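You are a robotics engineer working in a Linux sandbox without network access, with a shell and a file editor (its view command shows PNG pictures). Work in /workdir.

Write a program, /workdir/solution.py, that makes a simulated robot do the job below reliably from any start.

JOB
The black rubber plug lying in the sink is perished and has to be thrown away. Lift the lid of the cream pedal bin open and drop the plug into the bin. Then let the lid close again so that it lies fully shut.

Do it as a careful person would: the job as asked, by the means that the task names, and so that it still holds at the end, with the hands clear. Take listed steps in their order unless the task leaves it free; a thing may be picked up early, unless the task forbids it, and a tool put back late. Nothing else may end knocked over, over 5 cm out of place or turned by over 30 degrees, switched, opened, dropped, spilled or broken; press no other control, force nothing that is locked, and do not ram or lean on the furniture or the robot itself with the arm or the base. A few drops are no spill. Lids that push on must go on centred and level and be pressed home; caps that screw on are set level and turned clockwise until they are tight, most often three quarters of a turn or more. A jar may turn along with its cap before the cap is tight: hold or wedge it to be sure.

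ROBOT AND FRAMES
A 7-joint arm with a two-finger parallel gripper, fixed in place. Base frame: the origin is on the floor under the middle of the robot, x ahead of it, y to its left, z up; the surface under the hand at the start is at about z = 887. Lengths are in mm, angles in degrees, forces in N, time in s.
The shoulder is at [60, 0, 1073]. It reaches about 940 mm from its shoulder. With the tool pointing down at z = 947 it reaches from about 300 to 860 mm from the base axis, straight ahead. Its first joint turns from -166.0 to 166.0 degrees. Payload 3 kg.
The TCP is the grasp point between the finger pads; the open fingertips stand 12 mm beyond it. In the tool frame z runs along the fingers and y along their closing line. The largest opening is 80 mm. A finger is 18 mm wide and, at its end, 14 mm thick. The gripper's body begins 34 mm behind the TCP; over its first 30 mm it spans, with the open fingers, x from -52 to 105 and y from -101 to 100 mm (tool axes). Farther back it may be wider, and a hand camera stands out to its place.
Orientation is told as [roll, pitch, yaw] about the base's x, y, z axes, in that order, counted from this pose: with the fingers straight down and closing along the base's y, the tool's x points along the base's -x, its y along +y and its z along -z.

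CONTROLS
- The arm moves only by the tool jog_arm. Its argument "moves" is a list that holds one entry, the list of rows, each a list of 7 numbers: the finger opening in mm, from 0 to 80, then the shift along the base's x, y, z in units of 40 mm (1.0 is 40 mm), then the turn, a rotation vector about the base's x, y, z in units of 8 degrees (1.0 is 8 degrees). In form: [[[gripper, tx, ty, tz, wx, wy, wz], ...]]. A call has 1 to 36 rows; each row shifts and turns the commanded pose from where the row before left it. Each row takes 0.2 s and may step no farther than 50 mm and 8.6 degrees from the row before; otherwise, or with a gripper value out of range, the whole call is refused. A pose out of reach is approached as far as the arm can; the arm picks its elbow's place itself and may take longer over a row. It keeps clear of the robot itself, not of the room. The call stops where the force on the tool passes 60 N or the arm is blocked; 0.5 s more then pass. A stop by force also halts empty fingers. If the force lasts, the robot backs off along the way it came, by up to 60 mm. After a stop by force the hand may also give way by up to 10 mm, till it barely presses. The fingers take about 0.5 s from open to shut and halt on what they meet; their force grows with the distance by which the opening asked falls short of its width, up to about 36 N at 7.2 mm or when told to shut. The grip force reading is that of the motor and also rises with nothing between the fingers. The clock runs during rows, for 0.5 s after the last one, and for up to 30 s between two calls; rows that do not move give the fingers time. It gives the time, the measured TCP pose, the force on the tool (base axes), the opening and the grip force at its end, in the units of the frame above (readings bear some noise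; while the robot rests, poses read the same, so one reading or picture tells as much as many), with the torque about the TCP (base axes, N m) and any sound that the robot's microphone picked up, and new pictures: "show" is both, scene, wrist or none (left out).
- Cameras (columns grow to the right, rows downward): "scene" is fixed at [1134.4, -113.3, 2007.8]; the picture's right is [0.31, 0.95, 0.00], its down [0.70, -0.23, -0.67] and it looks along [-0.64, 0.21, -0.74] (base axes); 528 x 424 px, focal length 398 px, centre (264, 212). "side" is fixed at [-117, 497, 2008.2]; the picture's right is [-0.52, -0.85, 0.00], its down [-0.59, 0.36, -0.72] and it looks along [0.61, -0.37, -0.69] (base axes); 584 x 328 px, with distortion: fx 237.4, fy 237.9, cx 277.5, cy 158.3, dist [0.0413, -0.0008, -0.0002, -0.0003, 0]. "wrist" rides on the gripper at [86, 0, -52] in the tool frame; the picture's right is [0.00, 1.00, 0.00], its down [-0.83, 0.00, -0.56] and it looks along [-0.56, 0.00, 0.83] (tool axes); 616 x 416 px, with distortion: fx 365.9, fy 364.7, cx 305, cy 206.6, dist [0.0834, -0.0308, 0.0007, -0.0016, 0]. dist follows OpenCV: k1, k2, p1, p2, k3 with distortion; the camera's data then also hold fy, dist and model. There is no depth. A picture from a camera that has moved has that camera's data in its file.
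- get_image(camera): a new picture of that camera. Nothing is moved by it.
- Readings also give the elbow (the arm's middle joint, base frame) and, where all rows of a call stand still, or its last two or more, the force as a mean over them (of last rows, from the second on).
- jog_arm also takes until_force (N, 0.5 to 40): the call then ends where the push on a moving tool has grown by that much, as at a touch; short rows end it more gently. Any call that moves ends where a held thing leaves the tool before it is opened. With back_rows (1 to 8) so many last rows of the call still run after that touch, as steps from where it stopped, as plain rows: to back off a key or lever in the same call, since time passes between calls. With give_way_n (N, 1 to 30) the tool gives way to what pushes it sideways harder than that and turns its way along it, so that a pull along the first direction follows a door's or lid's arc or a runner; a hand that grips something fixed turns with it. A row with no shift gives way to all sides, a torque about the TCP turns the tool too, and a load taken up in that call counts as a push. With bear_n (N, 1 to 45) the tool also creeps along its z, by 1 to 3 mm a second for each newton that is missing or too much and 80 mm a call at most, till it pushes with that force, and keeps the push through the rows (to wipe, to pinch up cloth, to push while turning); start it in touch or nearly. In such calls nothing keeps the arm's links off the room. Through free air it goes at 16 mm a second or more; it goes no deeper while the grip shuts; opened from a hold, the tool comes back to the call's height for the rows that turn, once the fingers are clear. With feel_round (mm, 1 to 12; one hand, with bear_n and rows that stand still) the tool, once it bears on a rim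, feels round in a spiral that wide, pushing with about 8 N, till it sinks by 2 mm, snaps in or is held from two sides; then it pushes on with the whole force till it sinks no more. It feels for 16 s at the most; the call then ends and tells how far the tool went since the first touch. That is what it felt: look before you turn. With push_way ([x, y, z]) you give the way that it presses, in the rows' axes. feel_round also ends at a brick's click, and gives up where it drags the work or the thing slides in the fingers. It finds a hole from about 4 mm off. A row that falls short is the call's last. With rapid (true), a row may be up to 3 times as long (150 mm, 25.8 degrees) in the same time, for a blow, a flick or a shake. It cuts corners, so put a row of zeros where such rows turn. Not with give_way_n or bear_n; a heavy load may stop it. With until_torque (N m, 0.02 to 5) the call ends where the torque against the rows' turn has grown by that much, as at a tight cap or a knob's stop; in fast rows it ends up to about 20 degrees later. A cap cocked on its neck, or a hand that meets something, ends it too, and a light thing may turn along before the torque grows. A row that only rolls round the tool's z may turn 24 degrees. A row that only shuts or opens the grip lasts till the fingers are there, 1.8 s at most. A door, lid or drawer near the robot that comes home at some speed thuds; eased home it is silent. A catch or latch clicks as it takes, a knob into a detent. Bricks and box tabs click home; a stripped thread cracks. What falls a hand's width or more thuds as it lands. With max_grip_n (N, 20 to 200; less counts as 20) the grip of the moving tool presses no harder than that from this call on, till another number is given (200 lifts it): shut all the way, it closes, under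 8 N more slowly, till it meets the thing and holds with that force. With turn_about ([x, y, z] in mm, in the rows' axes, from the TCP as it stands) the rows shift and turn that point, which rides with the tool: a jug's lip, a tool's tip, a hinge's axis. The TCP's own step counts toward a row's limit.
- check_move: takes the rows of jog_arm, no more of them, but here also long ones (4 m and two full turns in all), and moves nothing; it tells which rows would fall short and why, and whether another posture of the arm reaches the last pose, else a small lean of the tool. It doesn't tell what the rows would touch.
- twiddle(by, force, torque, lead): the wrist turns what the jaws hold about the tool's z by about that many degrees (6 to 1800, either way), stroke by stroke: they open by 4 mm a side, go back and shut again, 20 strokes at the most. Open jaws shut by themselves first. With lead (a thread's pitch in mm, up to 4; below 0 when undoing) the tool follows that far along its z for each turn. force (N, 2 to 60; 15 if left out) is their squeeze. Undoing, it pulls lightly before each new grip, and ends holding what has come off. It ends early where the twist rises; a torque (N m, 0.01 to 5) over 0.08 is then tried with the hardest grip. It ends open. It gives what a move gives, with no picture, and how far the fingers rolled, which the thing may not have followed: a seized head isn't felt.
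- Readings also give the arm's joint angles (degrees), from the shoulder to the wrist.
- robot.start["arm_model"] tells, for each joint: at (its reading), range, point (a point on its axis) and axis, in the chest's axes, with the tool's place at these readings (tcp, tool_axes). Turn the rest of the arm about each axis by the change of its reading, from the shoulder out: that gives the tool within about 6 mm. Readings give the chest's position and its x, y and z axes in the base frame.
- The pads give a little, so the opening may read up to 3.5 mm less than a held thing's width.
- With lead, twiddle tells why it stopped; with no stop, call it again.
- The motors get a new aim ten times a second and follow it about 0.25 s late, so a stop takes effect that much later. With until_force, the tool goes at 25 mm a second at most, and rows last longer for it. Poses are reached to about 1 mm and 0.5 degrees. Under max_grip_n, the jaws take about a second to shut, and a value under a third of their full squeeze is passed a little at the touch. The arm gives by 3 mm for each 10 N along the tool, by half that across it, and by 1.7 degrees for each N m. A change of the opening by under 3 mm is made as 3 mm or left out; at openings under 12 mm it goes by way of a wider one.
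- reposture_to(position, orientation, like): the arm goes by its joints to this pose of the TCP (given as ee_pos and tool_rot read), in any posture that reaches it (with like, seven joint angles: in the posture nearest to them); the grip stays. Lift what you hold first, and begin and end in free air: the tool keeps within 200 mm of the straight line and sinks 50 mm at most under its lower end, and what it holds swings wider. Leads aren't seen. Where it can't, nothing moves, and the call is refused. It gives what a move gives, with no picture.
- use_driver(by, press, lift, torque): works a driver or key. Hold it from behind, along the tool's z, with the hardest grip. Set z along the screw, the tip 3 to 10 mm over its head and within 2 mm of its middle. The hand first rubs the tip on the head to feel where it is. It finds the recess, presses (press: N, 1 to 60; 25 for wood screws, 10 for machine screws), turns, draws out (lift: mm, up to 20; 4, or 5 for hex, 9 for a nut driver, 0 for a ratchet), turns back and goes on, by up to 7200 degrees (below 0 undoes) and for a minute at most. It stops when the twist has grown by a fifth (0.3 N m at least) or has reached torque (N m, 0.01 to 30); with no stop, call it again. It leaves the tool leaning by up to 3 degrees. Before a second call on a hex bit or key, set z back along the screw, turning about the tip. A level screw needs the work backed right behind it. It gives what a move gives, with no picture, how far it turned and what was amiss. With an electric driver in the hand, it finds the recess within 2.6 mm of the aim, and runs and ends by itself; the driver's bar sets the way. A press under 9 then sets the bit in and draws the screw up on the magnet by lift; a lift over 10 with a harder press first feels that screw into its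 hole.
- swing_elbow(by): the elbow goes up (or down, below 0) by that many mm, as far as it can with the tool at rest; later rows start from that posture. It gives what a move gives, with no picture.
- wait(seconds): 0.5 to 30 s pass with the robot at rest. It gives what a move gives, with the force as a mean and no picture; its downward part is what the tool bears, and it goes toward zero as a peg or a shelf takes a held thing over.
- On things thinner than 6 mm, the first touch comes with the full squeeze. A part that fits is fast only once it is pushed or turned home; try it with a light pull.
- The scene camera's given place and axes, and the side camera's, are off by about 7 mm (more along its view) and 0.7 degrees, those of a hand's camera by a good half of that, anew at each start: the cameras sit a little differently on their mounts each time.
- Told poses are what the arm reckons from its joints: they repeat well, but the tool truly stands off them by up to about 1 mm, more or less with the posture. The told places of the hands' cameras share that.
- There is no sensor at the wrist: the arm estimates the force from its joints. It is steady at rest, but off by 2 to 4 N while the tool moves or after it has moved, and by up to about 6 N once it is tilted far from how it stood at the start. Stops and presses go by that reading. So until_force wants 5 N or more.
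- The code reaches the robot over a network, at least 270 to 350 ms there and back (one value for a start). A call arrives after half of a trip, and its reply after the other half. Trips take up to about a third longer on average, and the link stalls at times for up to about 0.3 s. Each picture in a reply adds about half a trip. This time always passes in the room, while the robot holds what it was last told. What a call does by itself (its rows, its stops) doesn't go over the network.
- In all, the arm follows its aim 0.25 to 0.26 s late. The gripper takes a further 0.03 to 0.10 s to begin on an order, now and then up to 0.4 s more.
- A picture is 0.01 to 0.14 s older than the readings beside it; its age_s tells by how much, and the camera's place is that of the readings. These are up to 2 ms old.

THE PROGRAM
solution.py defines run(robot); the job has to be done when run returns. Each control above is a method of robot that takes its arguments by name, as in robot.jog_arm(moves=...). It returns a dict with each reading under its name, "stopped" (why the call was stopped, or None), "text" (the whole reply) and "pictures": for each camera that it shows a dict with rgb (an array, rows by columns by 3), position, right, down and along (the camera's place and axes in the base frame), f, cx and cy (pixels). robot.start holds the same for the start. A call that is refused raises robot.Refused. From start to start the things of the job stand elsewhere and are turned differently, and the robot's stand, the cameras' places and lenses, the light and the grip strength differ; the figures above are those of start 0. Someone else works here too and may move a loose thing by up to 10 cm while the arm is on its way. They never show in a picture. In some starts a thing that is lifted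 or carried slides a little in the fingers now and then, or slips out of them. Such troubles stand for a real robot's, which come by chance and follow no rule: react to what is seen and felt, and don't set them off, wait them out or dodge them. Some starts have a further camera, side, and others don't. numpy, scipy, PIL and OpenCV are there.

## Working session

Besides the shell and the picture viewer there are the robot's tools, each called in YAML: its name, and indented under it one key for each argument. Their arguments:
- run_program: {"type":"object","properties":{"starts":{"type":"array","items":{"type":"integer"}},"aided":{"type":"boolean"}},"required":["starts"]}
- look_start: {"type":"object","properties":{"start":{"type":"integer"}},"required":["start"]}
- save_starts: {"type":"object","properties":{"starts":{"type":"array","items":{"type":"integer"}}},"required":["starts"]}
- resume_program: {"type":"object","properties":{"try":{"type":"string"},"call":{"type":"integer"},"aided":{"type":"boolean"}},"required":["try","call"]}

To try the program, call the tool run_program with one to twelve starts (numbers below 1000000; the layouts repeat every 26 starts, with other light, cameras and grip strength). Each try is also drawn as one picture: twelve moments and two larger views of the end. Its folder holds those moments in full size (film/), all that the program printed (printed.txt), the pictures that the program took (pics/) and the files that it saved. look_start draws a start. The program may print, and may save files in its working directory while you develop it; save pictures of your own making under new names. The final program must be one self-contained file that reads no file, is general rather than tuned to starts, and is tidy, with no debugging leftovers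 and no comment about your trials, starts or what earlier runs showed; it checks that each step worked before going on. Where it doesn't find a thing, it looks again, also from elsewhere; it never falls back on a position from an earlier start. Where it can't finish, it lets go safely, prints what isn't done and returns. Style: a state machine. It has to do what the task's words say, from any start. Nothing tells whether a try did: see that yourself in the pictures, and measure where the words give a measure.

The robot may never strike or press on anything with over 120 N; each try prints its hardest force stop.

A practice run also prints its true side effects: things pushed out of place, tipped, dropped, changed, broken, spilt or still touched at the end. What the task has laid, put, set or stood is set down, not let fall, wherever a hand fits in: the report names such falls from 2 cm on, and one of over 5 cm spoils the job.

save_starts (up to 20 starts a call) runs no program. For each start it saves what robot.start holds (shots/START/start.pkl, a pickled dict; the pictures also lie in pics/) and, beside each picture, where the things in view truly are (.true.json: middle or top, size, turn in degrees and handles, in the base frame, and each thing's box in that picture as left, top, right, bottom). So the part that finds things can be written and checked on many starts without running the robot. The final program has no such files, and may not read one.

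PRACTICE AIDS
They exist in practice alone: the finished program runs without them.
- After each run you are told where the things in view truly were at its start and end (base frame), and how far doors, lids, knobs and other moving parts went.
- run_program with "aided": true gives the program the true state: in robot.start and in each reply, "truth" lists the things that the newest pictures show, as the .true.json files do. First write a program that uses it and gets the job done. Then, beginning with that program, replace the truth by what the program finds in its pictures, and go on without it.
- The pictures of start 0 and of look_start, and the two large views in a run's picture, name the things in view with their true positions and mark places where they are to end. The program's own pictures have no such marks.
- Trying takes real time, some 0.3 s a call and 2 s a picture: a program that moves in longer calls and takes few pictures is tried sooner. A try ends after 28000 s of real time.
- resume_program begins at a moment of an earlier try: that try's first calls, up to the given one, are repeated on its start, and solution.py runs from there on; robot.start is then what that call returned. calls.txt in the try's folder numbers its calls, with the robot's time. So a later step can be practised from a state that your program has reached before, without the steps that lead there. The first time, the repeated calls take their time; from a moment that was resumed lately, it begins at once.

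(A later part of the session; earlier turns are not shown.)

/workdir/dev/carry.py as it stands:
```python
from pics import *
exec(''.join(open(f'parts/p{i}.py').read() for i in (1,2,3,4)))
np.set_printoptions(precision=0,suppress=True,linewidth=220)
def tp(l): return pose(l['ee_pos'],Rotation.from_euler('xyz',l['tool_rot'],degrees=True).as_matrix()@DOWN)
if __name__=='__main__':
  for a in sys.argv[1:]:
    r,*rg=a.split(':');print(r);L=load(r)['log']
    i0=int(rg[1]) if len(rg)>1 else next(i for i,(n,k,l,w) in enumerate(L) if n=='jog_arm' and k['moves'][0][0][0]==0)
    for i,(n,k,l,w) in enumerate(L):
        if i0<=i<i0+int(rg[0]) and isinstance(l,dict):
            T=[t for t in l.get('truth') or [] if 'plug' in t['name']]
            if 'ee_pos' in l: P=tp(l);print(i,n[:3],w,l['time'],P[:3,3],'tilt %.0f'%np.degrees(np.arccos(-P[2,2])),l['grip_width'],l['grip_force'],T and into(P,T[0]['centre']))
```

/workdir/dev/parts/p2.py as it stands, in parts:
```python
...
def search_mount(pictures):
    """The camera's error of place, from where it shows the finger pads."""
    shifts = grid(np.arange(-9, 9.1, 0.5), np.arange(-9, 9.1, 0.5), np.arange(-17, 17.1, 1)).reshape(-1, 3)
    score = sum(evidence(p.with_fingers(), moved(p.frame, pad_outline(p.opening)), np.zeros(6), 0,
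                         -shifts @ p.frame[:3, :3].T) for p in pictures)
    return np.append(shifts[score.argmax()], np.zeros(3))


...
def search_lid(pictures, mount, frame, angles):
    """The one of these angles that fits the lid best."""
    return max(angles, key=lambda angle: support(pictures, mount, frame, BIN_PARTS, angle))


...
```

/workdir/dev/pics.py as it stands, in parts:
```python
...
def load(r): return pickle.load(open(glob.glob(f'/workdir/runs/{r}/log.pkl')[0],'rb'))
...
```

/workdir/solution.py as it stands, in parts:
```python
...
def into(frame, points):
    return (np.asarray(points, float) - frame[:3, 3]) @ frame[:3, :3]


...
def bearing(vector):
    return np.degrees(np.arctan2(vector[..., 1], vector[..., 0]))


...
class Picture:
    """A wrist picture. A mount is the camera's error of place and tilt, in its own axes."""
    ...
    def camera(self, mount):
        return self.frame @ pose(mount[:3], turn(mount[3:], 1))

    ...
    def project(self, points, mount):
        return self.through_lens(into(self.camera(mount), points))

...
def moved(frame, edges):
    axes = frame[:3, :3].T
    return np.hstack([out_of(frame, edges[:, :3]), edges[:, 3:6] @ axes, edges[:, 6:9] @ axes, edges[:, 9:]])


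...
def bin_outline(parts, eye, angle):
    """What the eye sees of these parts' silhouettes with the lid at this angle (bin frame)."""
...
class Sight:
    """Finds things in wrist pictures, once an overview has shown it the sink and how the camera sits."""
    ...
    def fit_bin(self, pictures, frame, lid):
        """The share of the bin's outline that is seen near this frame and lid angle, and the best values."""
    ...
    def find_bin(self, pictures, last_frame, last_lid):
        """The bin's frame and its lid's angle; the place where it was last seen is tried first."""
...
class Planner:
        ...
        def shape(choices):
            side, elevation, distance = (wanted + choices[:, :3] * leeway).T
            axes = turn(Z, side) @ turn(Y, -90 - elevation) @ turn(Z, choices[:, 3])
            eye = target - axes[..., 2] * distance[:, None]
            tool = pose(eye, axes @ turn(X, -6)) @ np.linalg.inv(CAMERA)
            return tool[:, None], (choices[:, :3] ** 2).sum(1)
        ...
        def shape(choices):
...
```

run_program:
  starts: [1064,1065,20011,31337,47123,58002,69447,70915,81260,92583,123456,234567]

```text
start 1064: the program ran to its end; ended at 188 s after 90 calls; force stops 0; side effects: none; picture: runs/021_start1064/film.png
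truly, at the start (base frame, mm): pedal bin lid middle [611.0, 132.0, 1252.0], turned to -0.0 degrees (shut 0.0, open 94.0); sink plug middle [456.0, 439.0, 663.0], turned -118.0 degrees; pedal bin middle [610.0, 133.0, 1061.0], turned 29.0 degrees; extractor switch middle [856.0, -22.0, 1465.0], turned to -10.0 degrees (shut -10.0, open 10.0); pedal middle [683.0, 2.0, 928.0], turned to -0.0 degrees (shut 0.0, open 6.0)
truly, at the end (base frame, mm): pedal bin lid middle [611.0, 132.0, 1252.0], turned to -0.0 degrees (shut 0.0, open 94.0); sink plug middle [618.0, 115.0, 927.0], turned 161.0 degrees; pedal bin middle [610.0, 133.0, 1061.0], turned 29.0 degrees
truly, parts that move: pedal bin lid turns from 0 (shut) to 94 (open) degrees: -0 at the start, -0 to 85.3 on the way, -0 at the end; extractor switch turns from -10 (shut) to 10 (open) degrees: -10 at the start, -10 to -10 on the way, -10 at the end; pedal turns from 0 (shut) to 6 (open) degrees: -0 at the start, -0 to -0 on the way, -0 at the end; water heat dial turns from 0 (shut) to 210 (open) degrees: 70 at the start, 70 to 70 on the way, 70 at the end; water heater switch turns from -10 (shut) to 10 (open) degrees: 10 at the start, 10 to 10 on the way, 10 at the end; mixer spout turns from -45 (shut) to 45 (open) degrees: 19 at the start, 19 to 19 on the way, 19 at the end; mixer head turns from -60 (shut) to 60 (open) degrees: -60 at the start, -60 to -60 on the way, -60 at the end; mixer lever turns from 0 (shut) to 28 (open) degrees: -0 at the start, -0 to -0 on the way, -0 at the end
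Done: the plug lies in the bin and the lid is shut.

start 1065: the program ran to its end; ended at 211 s after 103 calls; force stops 0; side effects: none; picture: runs/021_start1065/film.png
truly, at the start (base frame, mm): pedal bin lid middle [699.0, 13.0, 1253.0], turned to -0.0 degrees (shut 0.0, open 94.0); sink plug middle [441.0, 539.0, 665.0], turned 130.0 degrees; pedal bin middle [700.0, 14.0, 1063.0], turned -36.0 degrees; extractor switch middle [885.0, -10.0, 1466.0], turned to -10.0 degrees (shut -10.0, open 10.0); pedal middle [613.0, -108.0, 929.0], turned to -0.0 degrees (shut 0.0, open 6.0)
truly, at the end (base frame, mm): pedal bin lid middle [699.0, 13.0, 1253.0], turned to -0.0 degrees (shut 0.0, open 94.0); sink plug middle [703.0, 8.0, 929.0], turned 64.0 degrees; pedal bin middle [700.0, 14.0, 1063.0], turned -36.0 degrees
truly, parts that move: pedal bin lid turns from 0 (shut) to 94 (open) degrees: -0 at the start, -0 to 85.5 on the way, -0 at the end; extractor switch turns from -10 (shut) to 10 (open) degrees: -10 at the start, -10 to -10 on the way, -10 at the end; pedal turns from 0 (shut) to 6 (open) degrees: -0 at the start, -0 to -0 on the way, -0 at the end; water heat dial turns from 0 (shut) to 210 (open) degrees: 70 at the start, 70 to 70 on the way, 70 at the end; mixer spout turns from -45 (shut) to 45 (open) degrees: 19 at the start, 19 to 19 on the way, 19 at the end; mixer head turns from -60 (shut) to 60 (open) degrees: -60 at the start, -60 to -60 on the way, -60 at the end; mixer lever turns from 0 (shut) to 28 (open) degrees: -0 at the start, -0 to -0 on the way, -0 at the end
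PICK_PLUG: the plug isn't where it was seen
Done: the plug lies in the bin and the lid is shut.

start 20011: the program ran to its end; ended at 172 s after 82 calls; force stops 0; side effects: none; picture: runs/021_start20011/film.png
truly, at the start (base frame, mm): pedal bin lid middle [581.0, 39.0, 1249.0], turned to -0.0 degrees (shut 0.0, open 94.0); sink plug middle [693.0, 405.0, 660.0], turned 126.0 degrees; pedal bin middle [582.0, 39.0, 1058.0], turned -108.0 degrees; pedal middle [439.0, 85.0, 925.0], turned to -0.0 degrees (shut 0.0, open 6.0)
truly, at the end (base frame, mm): pedal bin lid middle [581.0, 39.0, 1249.0], turned to -0.0 degrees (shut 0.0, open 94.0); pedal bin middle [582.0, 39.0, 1058.0], turned -108.0 degrees
truly, parts that move: pedal bin lid turns from 0 (shut) to 94 (open) degrees: -0 at the start, -0 to 85.3 on the way, -0 at the end; pedal turns from 0 (shut) to 6 (open) degrees: -0 at the start, -0 to -0 on the way, -0 at the end; extractor switch turns from -10 (shut) to 10 (open) degrees: -10 at the start, -10 to -10 on the way, -10 at the end; mixer spout turns from -45 (shut) to 45 (open) degrees: 19 at the start, 19 to 19 on the way, 19 at the end; mixer head turns from -60 (shut) to 60 (open) degrees: -60 at the start, -60 to -60 on the way, -60 at the end; mixer lever turns from 0 (shut) to 28 (open) degrees: -0 at the start, -0 to -0 on the way, -0 at the end
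Done: the plug lies in the bin and the lid is shut.

start 31337: the program ran to its end; ended at 177 s after 87 calls; force stops 0; side effects: none; picture: runs/021_start31337/film.png
truly, at the start (base frame, mm): pedal bin lid middle [436.0, -429.0, 1253.0], turned to -0.0 degrees (shut 0.0, open 94.0); sink plug middle [690.0, -13.0, 665.0], turned -4.0 degrees; pedal bin middle [436.0, -430.0, 1063.0], turned -162.0 degrees
truly, at the end (base frame, mm): pedal bin lid middle [436.0, -429.0, 1253.0], turned to -0.0 degrees (shut 0.0, open 94.0); sink plug middle [432.0, -444.0, 929.0], turned -30.0 degrees; pedal bin middle [436.0, -430.0, 1063.0], turned -162.0 degrees
truly, parts that move: pedal bin lid turns from 0 (shut) to 94 (open) degrees: -0 at the start, -0 to 85.4 on the way, -0 at the end; pedal turns from 0 (shut) to 6 (open) degrees: -0 at the start, -0 to -0 on the way, -0 at the end; extractor switch turns from -10 (shut) to 10 (open) degrees: -10 at the start, -10 to -10 on the way, -10 at the end; mixer spout turns from -45 (shut) to 45 (open) degrees: 19 at the start, 19 to 19 on the way, 19 at the end; mixer head turns from -60 (shut) to 60 (open) degrees: -60 at the start, -60 to -60 on the way, -60 at the end; mixer lever turns from 0 (shut) to 28 (open) degrees: -0 at the start, -0 to -0 on the way, -0 at the end; water heat dial turns from 0 (shut) to 210 (open) degrees: 70 at the start, 70 to 70 on the way, 70 at the end
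Done: the plug lies in the bin and the lid is shut.

start 47123: the program ran to its end; ended at 187 s after 90 calls; force stops 0; side effects: none; picture: runs/021_start47123/film.png
truly, at the start (base frame, mm): pedal bin lid middle [432.0, -368.0, 1241.0], turned to -0.0 degrees (shut 0.0, open 94.0); sink plug middle [743.0, -196.0, 652.0], turned -160.0 degrees; pedal bin middle [433.0, -367.0, 1050.0], turned -14.0 degrees
truly, at the end (base frame, mm): pedal bin lid middle [432.0, -368.0, 1241.0], turned to -0.0 degrees (shut 0.0, open 94.0); sink plug middle [439.0, -390.0, 916.0], turned 79.0 degrees; pedal bin middle [433.0, -367.0, 1050.0], turned -14.0 degrees
truly, parts that move: pedal bin lid turns from 0 (shut) to 94 (open) degrees: -0 at the start, -0 to 85.2 on the way, -0 at the end; pedal turns from 0 (shut) to 6 (open) degrees: -0 at the start, -0 to -0 on the way, -0 at the end; extractor switch turns from -10 (shut) to 10 (open) degrees: -10 at the start, -10 to -10 on the way, -10 at the end; water heat dial turns from 0 (shut) to 210 (open) degrees: 70 at the start, 70 to 70 on the way, 70 at the end; mixer lever turns from 0 (shut) to 28 (open) degrees: -0 at the start, -0 to -0 on the way, -0 at the end; mixer spout turns from -45 (shut) to 45 (open) degrees: 19 at the start, 19 to 19 on the way, 19 at the end; mixer head turns from -60 (shut) to 60 (open) degrees: -60 at the start, -60 to -60 on the way, -60 at the end
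Done: the plug lies in the bin and the lid is shut.

start 58002: the program ran to its end; ended at 163 s after 80 calls; force stops 0; side effects: none; picture: runs/021_start58002/film.png
truly, at the start (base frame, mm): pedal bin lid middle [572.0, 65.0, 1243.0], turned to -0.0 degrees (shut 0.0, open 94.0); sink plug middle [568.0, 373.0, 655.0], turned -19.0 degrees; pedal bin middle [573.0, 64.0, 1052.0], turned -135.0 degrees; pedal middle [467.0, 170.0, 918.0], turned to -0.0 degrees (shut 0.0, open 6.0)
truly, at the end (base frame, mm): pedal bin lid middle [572.0, 65.0, 1243.0], turned to -0.0 degrees (shut 0.0, open 94.0); pedal bin middle [573.0, 64.0, 1052.0], turned -135.0 degrees
truly, parts that move: pedal bin lid turns from 0 (shut) to 94 (open) degrees: -0 at the start, -0 to 85.3 on the way, -0 at the end; pedal turns from 0 (shut) to 6 (open) degrees: -0 at the start, -0 to -0 on the way, -0 at the end; extractor switch turns from -10 (shut) to 10 (open) degrees: -10 at the start, -10 to -10 on the way, -10 at the end; mixer spout turns from -45 (shut) to 45 (open) degrees: 19 at the start, 19 to 19 on the way, 19 at the end; mixer lever turns from 0 (shut) to 28 (open) degrees: -0 at the start, -0 to -0 on the way, -0 at the end; mixer head turns from -60 (shut) to 60 (open) degrees: -60 at the start, -60 to -60 on the way, -60 at the end
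Done: the plug lies in the bin and the lid is shut.

start 69447: the program ran to its end; ended at 168 s after 81 calls; force stops 0; side effects: none; picture: runs/021_start69447/film.png
truly, at the start (base frame, mm): pedal bin lid middle [603.0, 369.0, 1258.0], turned to -0.0 degrees (shut 0.0, open 94.0); sink plug middle [134.0, 732.0, 670.0], turned 157.0 degrees; pedal bin middle [604.0, 369.0, 1068.0], turned -97.0 degrees
truly, at the end (base frame, mm): pedal bin lid middle [603.0, 369.0, 1258.0], turned to -0.0 degrees (shut 0.0, open 94.0); sink plug middle [546.0, 423.0, 934.0], turned 84.0 degrees; pedal bin middle [604.0, 369.0, 1068.0], turned -97.0 degrees
truly, parts that move: pedal bin lid turns from 0 (shut) to 94 (open) degrees: -0 at the start, -0 to 86.6 on the way, -0 at the end; pedal turns from 0 (shut) to 6 (open) degrees: -0 at the start, -0 to -0 on the way, -0 at the end; extractor switch turns from -10 (shut) to 10 (open) degrees: -10 at the start, -10 to -10 on the way, -10 at the end; mixer spout turns from -45 (shut) to 45 (open) degrees: 19 at the start, 19 to 19 on the way, 19 at the end; mixer lever turns from 0 (shut) to 28 (open) degrees: -0 at the start, -0 to -0 on the way, -0 at the end; mixer head turns from -60 (shut) to 60 (open) degrees: -60 at the start, -60 to -60 on the way, -60 at the end
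Done: the plug lies in the bin and the lid is shut.

start 70915: the program ran to its end; ended at 163 s after 80 calls; force stops 0; side effects: none; picture: runs/021_start70915/film.png
truly, at the start (base frame, mm): pedal bin lid middle [570.0, -22.0, 1246.0], turned to -0.0 degrees (shut 0.0, open 94.0); sink plug middle [629.0, 337.0, 658.0], turned -61.0 degrees; pedal bin middle [570.0, -23.0, 1056.0], turned -176.0 degrees; extractor switch middle [885.0, -92.0, 1459.0], turned to -10.0 degrees (shut -10.0, open 10.0); pedal middle [560.0, 127.0, 922.0], turned to -0.0 degrees (shut 0.0, open 6.0)
truly, at the end (base frame, mm): pedal bin lid middle [570.0, -22.0, 1246.0], turned to -0.0 degrees (shut 0.0, open 94.0); pedal bin middle [570.0, -23.0, 1056.0], turned -176.0 degrees
truly, parts that move: pedal bin lid turns from 0 (shut) to 94 (open) degrees: -0 at the start, -0 to 85.4 on the way, -0 at the end; extractor switch turns from -10 (shut) to 10 (open) degrees: -10 at the start, -10 to -10 on the way, -10 at the end; pedal turns from 0 (shut) to 6 (open) degrees: -0 at the start, -0 to -0 on the way, -0 at the end; mixer spout turns from -45 (shut) to 45 (open) degrees: 19 at the start, 19 to 19 on the way, 19 at the end
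Done: the plug lies in the bin and the lid is shut.

start 81260: the program ran to its end; ended at 166 s after 83 calls; force stops 0; side effects: none; picture: runs/021_start81260/film.png
truly, at the start (base frame, mm): pedal bin lid middle [465.0, 206.0, 1258.0], turned to -0.0 degrees (shut 0.0, open 94.0); sink plug middle [101.0, 633.0, 670.0], turned -141.0 degrees; pedal bin middle [465.0, 205.0, 1068.0], turned -176.0 degrees
truly, at the end (base frame, mm): pedal bin lid middle [465.0, 206.0, 1258.0], turned to -0.0 degrees (shut 0.0, open 94.0); sink plug middle [401.0, 228.0, 934.0], turned 141.0 degrees; pedal bin middle [465.0, 205.0, 1068.0], turned -176.0 degrees
truly, parts that move: pedal bin lid turns from 0 (shut) to 94 (open) degrees: -0 at the start, -0 to 85.2 on the way, -0 at the end; pedal turns from 0 (shut) to 6 (open) degrees: -0 at the start, -0 to -0 on the way, -0 at the end; extractor switch turns from -10 (shut) to 10 (open) degrees: -10 at the start, -10 to -10 on the way, -10 at the end; mixer spout turns from -45 (shut) to 45 (open) degrees: 19 at the start, 19 to 19 on the way, 19 at the end; mixer lever turns from 0 (shut) to 28 (open) degrees: -0 at the start, -0 to -0 on the way, -0 at the end; mixer head turns from -60 (shut) to 60 (open) degrees: -60 at the start, -60 to -60 on the way, -60 at the end
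Done: the plug lies in the bin and the lid is shut.

start 92583: the program ran to its end; ended at 297 s after 134 calls; force stops 0; side effects: none; picture: runs/021_start92583/film.png
truly, at the start (base frame, mm): pedal bin lid middle [398.0, -315.0, 1253.0], turned to -0.0 degrees (shut 0.0, open 94.0); sink plug middle [429.0, 141.0, 664.0], turned 146.0 degrees; pedal bin middle [399.0, -316.0, 1062.0], turned -104.0 degrees; gas cock middle [785.0, 268.0, 1525.0], turned to 90.0 degrees (shut 0.0, open 90.0); mixer lever middle [783.0, 275.0, 1086.0], turned to -0.0 degrees (shut 0.0, open 28.0); mixer head middle [792.0, 262.0, 1060.0], turned to -60.0 degrees (shut -60.0, open 60.0); mixer spout middle [693.0, 217.0, 957.0], turned to 19.0 degrees (shut -45.0, open 45.0); water heat dial middle [627.0, 212.0, 1685.0], turned to 70.0 degrees (shut 0.0, open 210.0)
truly, at the end (base frame, mm): pedal bin lid middle [398.0, -315.0, 1253.0], turned to -0.0 degrees (shut 0.0, open 94.0); sink plug middle [429.0, 141.0, 664.0], turned 146.0 degrees; pedal bin middle [399.0, -316.0, 1062.0], turned -104.0 degrees
truly, parts that move: pedal bin lid turns from 0 (shut) to 94 (open) degrees: -0 at the start, -0 to -0 on the way, -0 at the end; gas cock turns from 0 (shut) to 90 (open) degrees: 90 at the start, 90 to 90 on the way, 90 at the end; mixer lever turns from 0 (shut) to 28 (open) degrees: -0 at the start, -0 to -0 on the way, -0 at the end; mixer head turns from -60 (shut) to 60 (open) degrees: -60 at the start, -60 to -60 on the way, -60 at the end; mixer spout turns from -45 (shut) to 45 (open) degrees: 19 at the start, 19 to 19 on the way, 19 at the end; water heat dial turns from 0 (shut) to 210 (open) degrees: 70 at the start, 70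 to 70 on the way, 70 at the end; water heater switch turns from -10 (shut) to 10 (open) degrees: 10 at the start, 10 to 10 on the way, 10 at the end; extractor switch turns from -10 (shut) to 10 (open) degrees: -10 at the start, -10 to -10 on the way, -10 at the end
Not done: the plug has not been seen in the bin.

start 123456: the program ran to its end; ended at 183 s after 89 calls; force stops 0; side effects: none; picture: runs/021_start123456/film.png
truly, at the start (base frame, mm): pedal bin lid middle [567.0, -82.0, 1256.0], turned to -0.0 degrees (shut 0.0, open 94.0); sink plug middle [579.0, 367.0, 667.0], turned -31.0 degrees; pedal bin middle [567.0, -81.0, 1065.0], turned -47.0 degrees; extractor switch middle [878.0, -261.0, 1469.0], turned to -10.0 degrees (shut -10.0, open 10.0); pedal middle [458.0, -184.0, 932.0], turned to -0.0 degrees (shut 0.0, open 6.0)
truly, at the end (base frame, mm): pedal bin lid middle [567.0, -82.0, 1256.0], turned to -0.0 degrees (shut 0.0, open 94.0); sink plug middle [566.0, -87.0, 931.0], turned -50.0 degrees; pedal bin middle [567.0, -81.0, 1065.0], turned -47.0 degrees
truly, parts that move: pedal bin lid turns from 0 (shut) to 94 (open) degrees: -0 at the start, -0 to 85.5 on the way, -0 at the end; extractor switch turns from -10 (shut) to 10 (open) degrees: -10 at the start, -10 to -10 on the way, -10 at the end; pedal turns from 0 (shut) to 6 (open) degrees: -0 at the start, -0 to -0 on the way, -0 at the end; water heat dial turns from 0 (shut) to 210 (open) degrees: 70 at the start, 70 to 70 on the way, 70 at the end; water heater switch turns from -10 (shut) to 10 (open) degrees: 10 at the start, 10 to 10 on the way, 10 at the end; mixer spout turns from -45 (shut) to 45 (open) degrees: 19 at the start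, 19 to 19 on the way, 19 at the end; mixer lever turns from 0 (shut) to 28 (open) degrees: -0 at the start, -0 to -0 on the way, -0 at the end; mixer head turns from -60 (shut) to 60 (open) degrees: -60 at the start, -60 to -60 on the way, -60 at the end
Done: the plug lies in the bin and the lid is shut.

start 234567: the program ran to its end; ended at 175 s after 88 calls; force stops 0; side effects: none; picture: runs/021_start234567/film.png
truly, at the start (base frame, mm): pedal bin lid middle [503.0, -482.0, 1250.0], turned to -0.0 degrees (shut 0.0, open 94.0); sink plug middle [727.0, 78.0, 661.0], turned 80.0 degrees; pedal bin middle [504.0, -482.0, 1059.0], turned -109.0 degrees
truly, at the end (base frame, mm): pedal bin lid middle [503.0, -482.0, 1250.0], turned to -0.0 degrees (shut 0.0, open 94.0); sink plug middle [511.0, -487.0, 925.0], turned 58.0 degrees; pedal bin middle [504.0, -482.0, 1059.0], turned -109.0 degrees
truly, parts that move: pedal bin lid turns from 0 (shut) to 94 (open) degrees: -0 at the start, -0 to 85.7 on the way, -0 at the end; extractor switch turns from -10 (shut) to 10 (open) degrees: -10 at the start, -10 to -10 on the way, -10 at the end; pedal turns from 0 (shut) to 6 (open) degrees: -0 at the start, -0 to -0 on the way, -0 at the end; water heat dial turns from 0 (shut) to 210 (open) degrees: 70 at the start, 70 to 70 on the way, 70 at the end; mixer spout turns from -45 (shut) to 45 (open) degrees: 19 at the start, 19 to 19 on the way, 19 at the end; mixer head turns from -60 (shut) to 60 (open) degrees: -60 at the start, -60 to -60 on the way, -60 at the end; mixer lever turns from 0 (shut) to 28 (open) degrees: -0 at the start, -0 to -0 on the way, -0 at the end
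Done: the plug lies in the bin and the lid is shut.
```

View /workdir/runs/021_start92583/film.png

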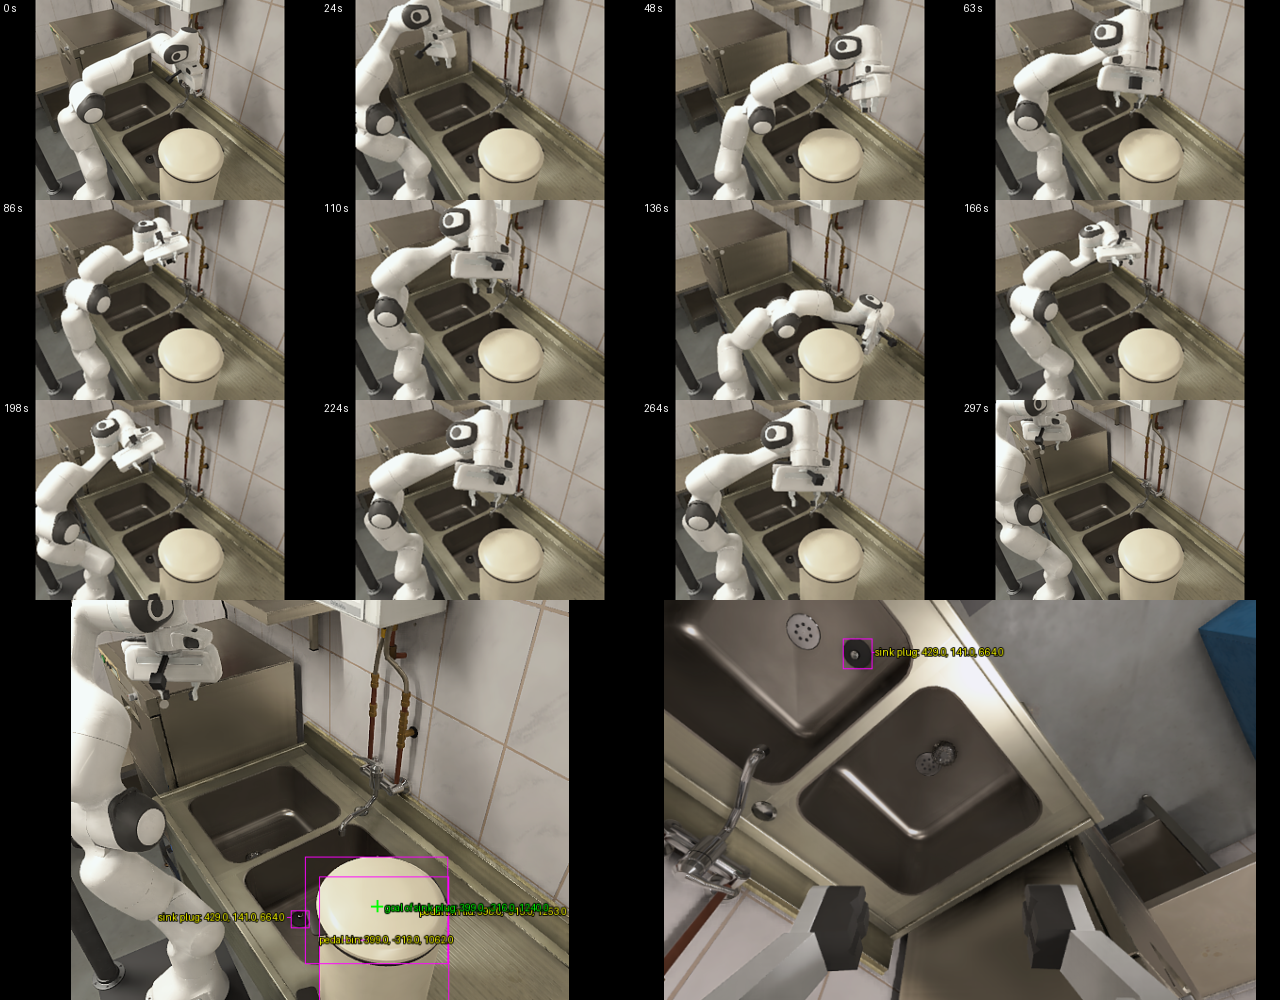

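```bash
cd /workdir/runs/021_start92583 && ls pics | tr '\n' ' '; echo; cat printed.txt; head -50 calls.txt | cut -c1-100 | tr '\n' ';'; cat pics/005_wrist.json; cat /workdir/dev/pics.py; cat /workdir/dev/post.py | head -60; ls /workdir/dev
```

```text
000_scene.json 000_scene.png 000_side.json 000_side.png 000_wrist.json 000_wrist.png 001_wrist.json 001_wrist.png 005_wrist.json 005_wrist.png 007_wrist.json 007_wrist.png 010_wrist.json 010_wrist.png 012_wrist.json 012_wrist.png 016_wrist.json 016_wrist.png 021_wrist.json 021_wrist.png 030_wrist.json 030_wrist.png 041_wrist.json 041_wrist.png 047_wrist.json 047_wrist.png 054_wrist.json 054_wrist.png 067_wrist.json 067_wrist.png 070_wrist.json 070_wrist.png 076_wrist.json 076_wrist.png 088_wrist.json 088_wrist.png 091_wrist.json 091_wrist.png 097_wrist.json 097_wrist.png 108_wrist.json 108_wrist.png 112_wrist.json 112_wrist.png 119_wrist.json 119_wrist.png 130_wrist.json 130_wrist.png 133_wrist.json 133_wrist.png 140_wrist.json 140_wrist.png 150_wrist.json 150_wrist.png 154_wrist.json 154_wrist.png 156_wrist.json 156_wrist.png 160_wrist.json 160_wrist.png 
Not done: the plug has not been seen in the bin.
1 0.2 s get_image;2 3.3 s jog_arm;3 6.0 s jog_arm;4 6.3 s get_image;5 8.7 s jog_arm;6 9.1 s get_image;7 11.5 s jog_arm;8 11.8 s get_image;9 14.1 s jog_arm;10 14.5 s get_image;11 23.7 s reposture_to;12 25.4 s reposture_to;13 25.8 s get_image;14 27.9 s reposture_to;15 29.8 s reposture_to;16 31.6 s reposture_to;17 32.0 s get_image;18 42.7 s jog_arm;19 44.8 s reposture_to;20 46.6 s reposture_to;21 48.3 s reposture_to;22 50.0 s reposture_to;23 51.7 s reposture_to;24 52.1 s get_image;25 55.2 s jog_arm;26 63.4 s jog_arm;27 64.6 s jog_arm;28 67.6 s jog_arm;29 69.7 s jog_arm;30 71.6 s jog_arm;31 73.4 s reposture_to;32 73.8 s get_image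;33 75.8 s reposture_to;34 77.7 s reposture_to;35 80.1 s jog_arm;36 80.5 s get_image;37 86.0 s jog_arm;38 87.9 s reposture_to;39 89.8 s reposture_to;40 91.8 s reposture_to;41 92.2 s get_image;42 95.3 s jog_arm;43 103.2 s jog_arm;44 106.4 s jog_arm;45 108.5 s jog_arm;46 110.4 s jog_arm;47 112.5 s reposture_to;48 114.4 s reposture_to;49 116.1 s reposture_to;50 117.5 s reposture_to;{"position": [163.4, -159.3, 1550.9], "right": [0.8378, 0.5459, 0.0044], "down": [0.4668, -0.7206, 0.5128], "along": [0.2831, -0.4276, -0.8585], "f": 365.9, "cx": 305.0, "cy": 206.6, "fy": 364.7, "dist": [0.0834, -0.0308, 0.0007, -0.0016, 0], "model": "radial", "age_s": 0.051}import sys
from util import *
def load(r): return pickle.load(open(glob.glob(f'/workdir/runs/{r}/log.pkl')[0],'rb'))
if __name__=='__main__':
    ims=[]
    for a in sys.argv[1:]:
        r,*rg=a.split(':');lo,hi=(int(rg[0]),int(rg[1])) if rg else (0,9999)
        for i,(n,k,l,w) in enumerate(load(r)['log']):
            if lo<=i<=hi and isinstance(l,dict) and 'wrist' in l.get('pictures',{}):
                im=l['pictures']['wrist']['rgb'][:,:,::-1].copy();cv2.putText(im,f'{r[9:]} {i} {w}',(5,25),0,.9,(0,255,255),2);ims.append(im)
    n=2 if len(ims)<=4 else 3 if len(ims)<=9 else 4 if len(ims)<=20 else 5
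    cv2.imwrite('a.jpg',montage(ims,n,min(616,1440//n)))
from carry import *
R=[];ref=[]
for d in sorted(sum((glob.glob(f'/workdir/runs/{a}*/log.pkl') for a in sys.argv[1:]),[])):
    L=pickle.load(open(d,'rb'))['log']
    for i,(n,k,l,w) in enumerate(L):
        if n=='reposture_to':
            like=np.array(k['like'])
            if isinstance(l,dict):
                q1=np.array(l['joint angles']);A=link_frames(np.linspace(q,like,9))[...,:3,3];B=link_frames(np.linspace(q,q1,9))[...,:3,3]
                R.append((length(A-B)[:,3].max(),length(A-B)[:,7].max(),l['time']-t,d[14:-8],i,w,q,like,q1))
            else: ref.append((d[14:-8],i,w,q,like,np.array(L[i+1][2]['joint angles'])))
        if isinstance(l,dict) and 'joint angles' in l: q=np.array(l['joint angles']);t=l['time']
print(len(R),len(ref),np.percentile([r[0] for r in R],[50,90,99]),np.percentile([r[1] for r in R],[50,90,99]))
for j in (0,1):
    for r in sorted(R,key=lambda r:-r[j])[:7]: print('%.0f %.0f %.1f'%r[:3],*r[3:])
    print()
for r in ref[:8]: print(*r)
a.jpg
ba.py
base.py
c19.pkl
carry.py
census.py
crop.py
diag.py
dims.py
ed.py
eval.py
fit8.pkl
hook_drop.py
hook_push.py
inbin.py
inbin_1046.png
kin0.py
lay.pkl
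lay.py
m_scene0.jpg
m_scene1.jpg
m_scene2.jpg
m_wrist0.jpg
m_wrist1.jpg
m_wrist2.jpg
mk.sh
mkh.sh
mounts.pkl
moved.py
nn.sh
o0.txt
o1.txt
over.py
parts
parts_v1
parts_v2
picks.py
pics.py
plan_test.py
plug_eval.py
plug_test.py
post.py
rand_test.py
shape.py
slide.py
summ.py
t.py
table.py
tail.py
tail_h.py
util.py
vis_test.py
```

```bash
cd /workdir/dev && cat util.py | head -60; cat > replay.py <<'E'
import sys,glob,json,os
sys.path.insert(0,'/workdir')
import numpy as np,cv2
from PIL import Image
import solution as S
np.set_printoptions(precision=1,suppress=True,linewidth=160)
def pics(run,opening=80):
    out={}
    for f in sorted(glob.glob(f'/workdir/runs/{run}/pics/*_wrist.png')):
        d=json.load(open(f[:-3]+'json'));d['rgb']=np.asarray(Image.open(f).convert('RGB'))
        p=S.Picture(d,opening);p.rgb=d['rgb'];p.name=os.path.basename(f)[:3]
        out[int(p.name)]=p
    return out
def overlay(p,mount,frame,lid):
    im=p.rgb[:,:,::-1].copy()
    e=S.moved(frame,S.bin_outline(S.BIN_PARTS,S.into(frame,p.camera(mount)[:3,3]),lid))
    for x,y in p.project(e[:,:3],mount): cv2.circle(im,(int(round(x)),int(round(y))),1,(0,0,255),-1)
    cv2.putText(im,p.name,(5,25),0,.9,(0,255,255),2)
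    return im
def sheet(ims,n,w):
    ims=[cv2.resize(i,(w,int(w*i.shape[0]/i.shape[1])),interpolation=cv2.INTER_AREA) for i in ims]
    h=max(i.shape[0] for i in ims);ims=[np.pad(i,((0,h-i.shape[0]),(0,0),(0,0))) for i in ims]
    while len(ims)%n: ims.append(np.zeros_like(ims[0]))
    return np.vstack([np.hstack(ims[i:i+n]) for i in range(0,len(ims),n)])
if __name__=='__main__':
    P=list(pics(sys.argv[1]).values())[1:]
    s=S.Sight(P[:5]);fr,lid=s.find_bin(P[:5],None,0)
    print(s.values,fr[:3,3],S.bearing(fr[:3,0]),lid,s.fit_bin(P[:5],fr,lid)[0])
    ims=[overlay(p,s.mount,fr,lid) for p in P[:5]]
    fr,lid=s.find_bin(P[5:7],fr,lid)
    print(s.values,fr[:3,3],S.bearing(fr[:3,0]),lid,s.fit_bin(P[5:7],fr,lid)[0])
    ims+=[overlay(p,s.mount,fr,lid) for p in P[5:9]]
    cv2.imwrite('a.jpg',sheet(ims,3,480))
E
OMP_NUM_THREADS=1 python replay.py 021_start92583
```

```text
import pickle,json,glob,numpy as np,cv2
def start(s): return pickle.load(open(f'/workdir/shots/{s}/start.pkl','rb'))
def truth(s):
    T={}
    for f in glob.glob(f'/workdir/shots/{s}/pics/*.true.json'):
        for t in json.load(open(f))['things']: T[t['name']]=t
    return T
def proj(c,P):
    P=np.asarray(P,float)-c['position']
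    x=P@np.array(c['right']);y=P@np.array(c['down']);z=P@np.array(c['along'])
    z=np.maximum(z,1e-3)
    x=x/z;y=y/z
    if 'dist' in c:
        k1,k2,p1,p2,k3=c['dist'];r2=np.minimum(x*x+y*y,2.5)
        k=1+k1*r2+k2*r2*r2+k3*r2**3
        x,y=x*k+2*p1*x*y+p2*(r2+2*x*x),y*k+p1*(r2+2*y*y)+2*p2*x*y
    return np.stack([c['f']*x+c['cx'],c.get('fy',c['f'])*y+c['cy']],-1)
def ortho(c,o,ang,z,ur,vr,res=1.5):
    a=np.radians(ang);eu=np.array([np.cos(a),np.sin(a),0]);ev=np.array([-np.sin(a),np.cos(a),0])
    U,V=np.meshgrid(np.arange(ur[0],ur[1],res),np.arange(vr[1],vr[0],-res))
    P=np.array([o[0],o[1],z])+U[...,None]*eu+V[...,None]*ev
    p=proj(c,P).astype(np.float32)
    return cv2.remap(c['rgb'][:,:,::-1].copy(),p[...,0],p[...,1],cv2.INTER_LINEAR)
def montage(ims,n,w=None):
    if w: ims=[cv2.resize(i,(w,int(i.shape[0]*w/i.shape[1])),interpolation=cv2.INTER_AREA if w<i.shape[1] else cv2.INTER_CUBIC) for i in ims]
    H=max(i.shape[0] for i in ims);W=max(i.shape[1] for i in ims)
    r=(len(ims)+n-1)//n;o=np.zeros((r*H,n*W,3),np.uint8)
    for k,i in enumerate(ims): o[k//n*H:k//n*H+i.shape[0],k%n*W:k%n*W+i.shape[1]]=i
    return o
[  3.4   5.4 -11.2   0.5   0.2   0.1 500.6  40.6 883.4   5.6] [ 400.5 -316.   883.6] 166.45036087093425 0.2168061482378974 0.8675213675213675
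[  3.4   5.3 -11.2   0.4   0.2   0.2 499.3  40.  887.3   5.4] [ 400.6 -316.   889. ] -13.087692457400271 -0.7516002171441841 0.5
```

View /workdir/dev/a.jpg

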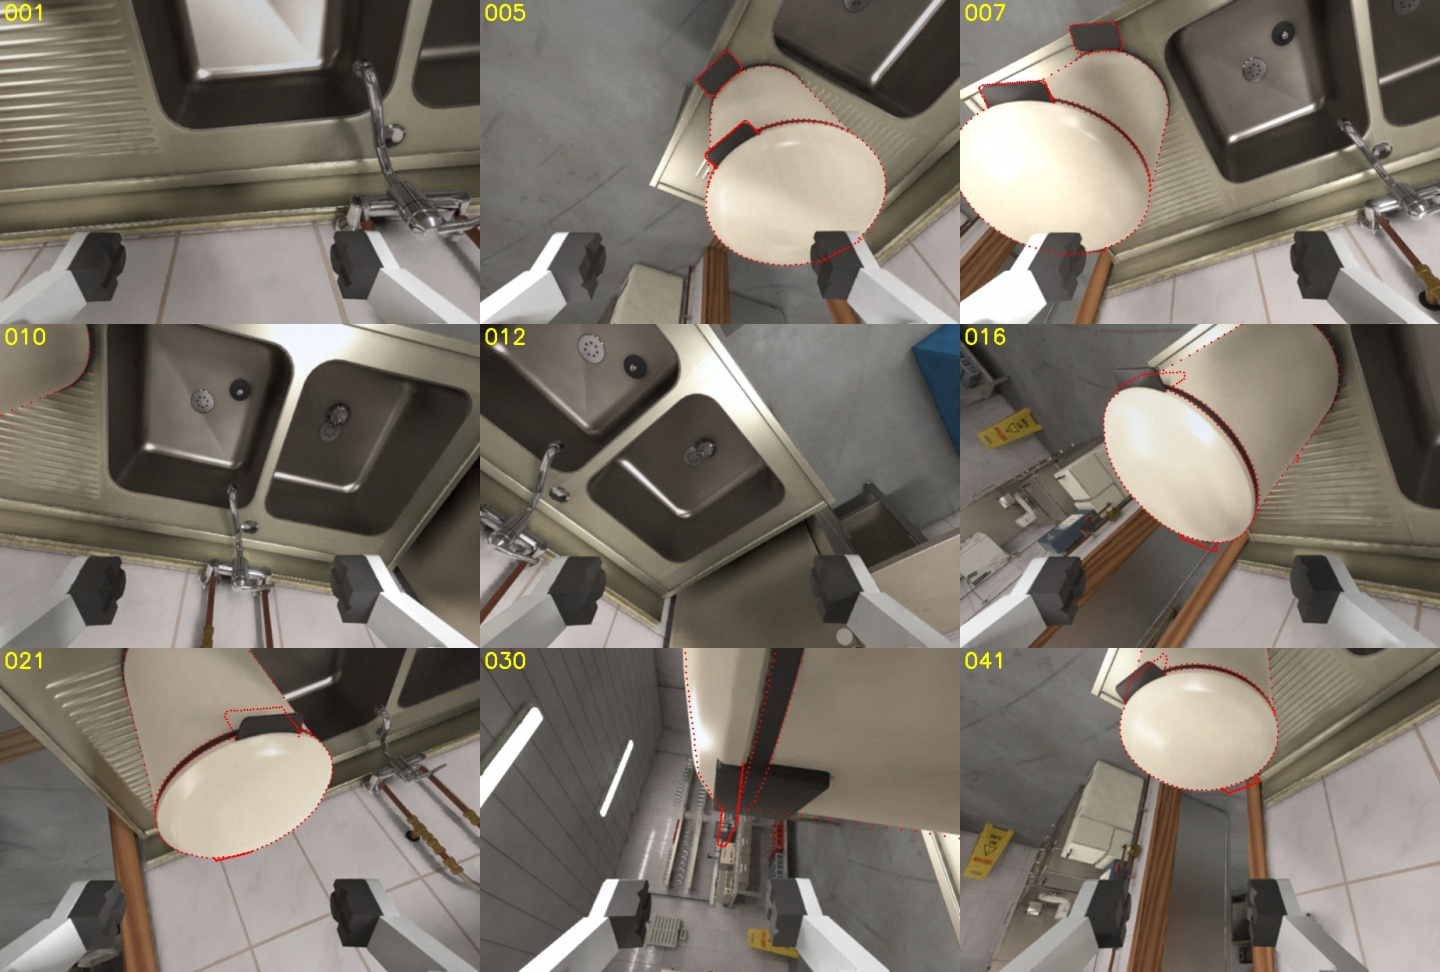

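```bash
cd /workdir/dev && cat > t.py <<'E'
from replay import *
P=list(pics('021_start92583').values())[1:]
s=S.Sight(P[:5]);print('sight',s.values, S.search_mount(P[:5]))
fr,lid=s.find_bin(P[:5],None,0)
print(s.values,fr[:3,3],S.bearing(fr[:3,0]),lid)
of=S.fit
def f(*a):
    v,c=of(*a);print('   ',v,c.tolist());return v,c
S.fit=f
ims=[overlay(p,s.mount,fr,lid) for p in P[5:7]]
for angles in (range(0,40),range(40,96)):
    l=S.search_lid(P[5:7],s.mount,fr,angles)
    r=s.fit_bin(P[5:7],fr,l);print(l,r[0],r[3])
    if l<40: ims+=[overlay(p,r[1][:6],r[2],r[3]) for p in P[5:7]]
cv2.imwrite('a.jpg',sheet(ims,2,700))
E
OMP_NUM_THREADS=1 python t.py; python -c "
import pickle;import numpy as np
np.set_printoptions(precision=1,suppress=True)
m=pickle.load(open('mounts.pkl','rb'));print(type(m),len(m));
a=np.array(list(m.values()) if isinstance(m,dict) else m);print(a.shape,a.std(0),a.min(0),a.max(0))"
```

```text
sight [  3.5   5.4 -11.2   0.5   0.1   0.2 500.8  40.3 883.    5.6] [  3.5   4.5 -11.    0.    0.    0. ]
[  3.4   5.4 -11.2   0.5   0.2   0.1 500.6  40.6 883.4   5.6] [ 400.5 -316.   883.6] 166.45036087093425 0.2168061482378974
    [   3.3    5.3  -11.2    0.4    0.2    0.1  500.2   40.7  885.     5.5  400.4 -316.     1.   166.2    0.6] [[19, 76], [19, 60], [123, 137], [118, 146], [30, 36], [18, 21], [46, 58], [98, 103], [74, 81], [42, 44], [44, 44], [42, 44], [44, 44], [44, 44], [39, 44], [43, 44]]
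1 0.27941176470588236 0.6351210763621133
    [   3.5    5.2  -11.1    0.4    0.2    0.2  499.2   39.7  887.4    5.4  400.5 -316.1    1.8  164.7   57.8] [[57, 125], [41, 118], [18, 59], [3, 46], [23, 35], [18, 21], [45, 58], [94, 103], [72, 81], [42, 44], [44, 44], [42, 44], [44, 44], [44, 44], [40, 44], [44, 44]]
60 0.2 57.82156565302596
<class 'dict'> 13
(13, 10) [  2.7   2.7   5.4   0.2   0.3   0.2 123.5 301.    6.1 117.8] [  -4.    -4.5  -11.7   -0.5   -0.5   -0.3  192.1 -621.2  877.1 -179.5] [  4.9   4.4   7.7   0.2   0.7   0.3 683.7 368.9 895.2 173.1]
```

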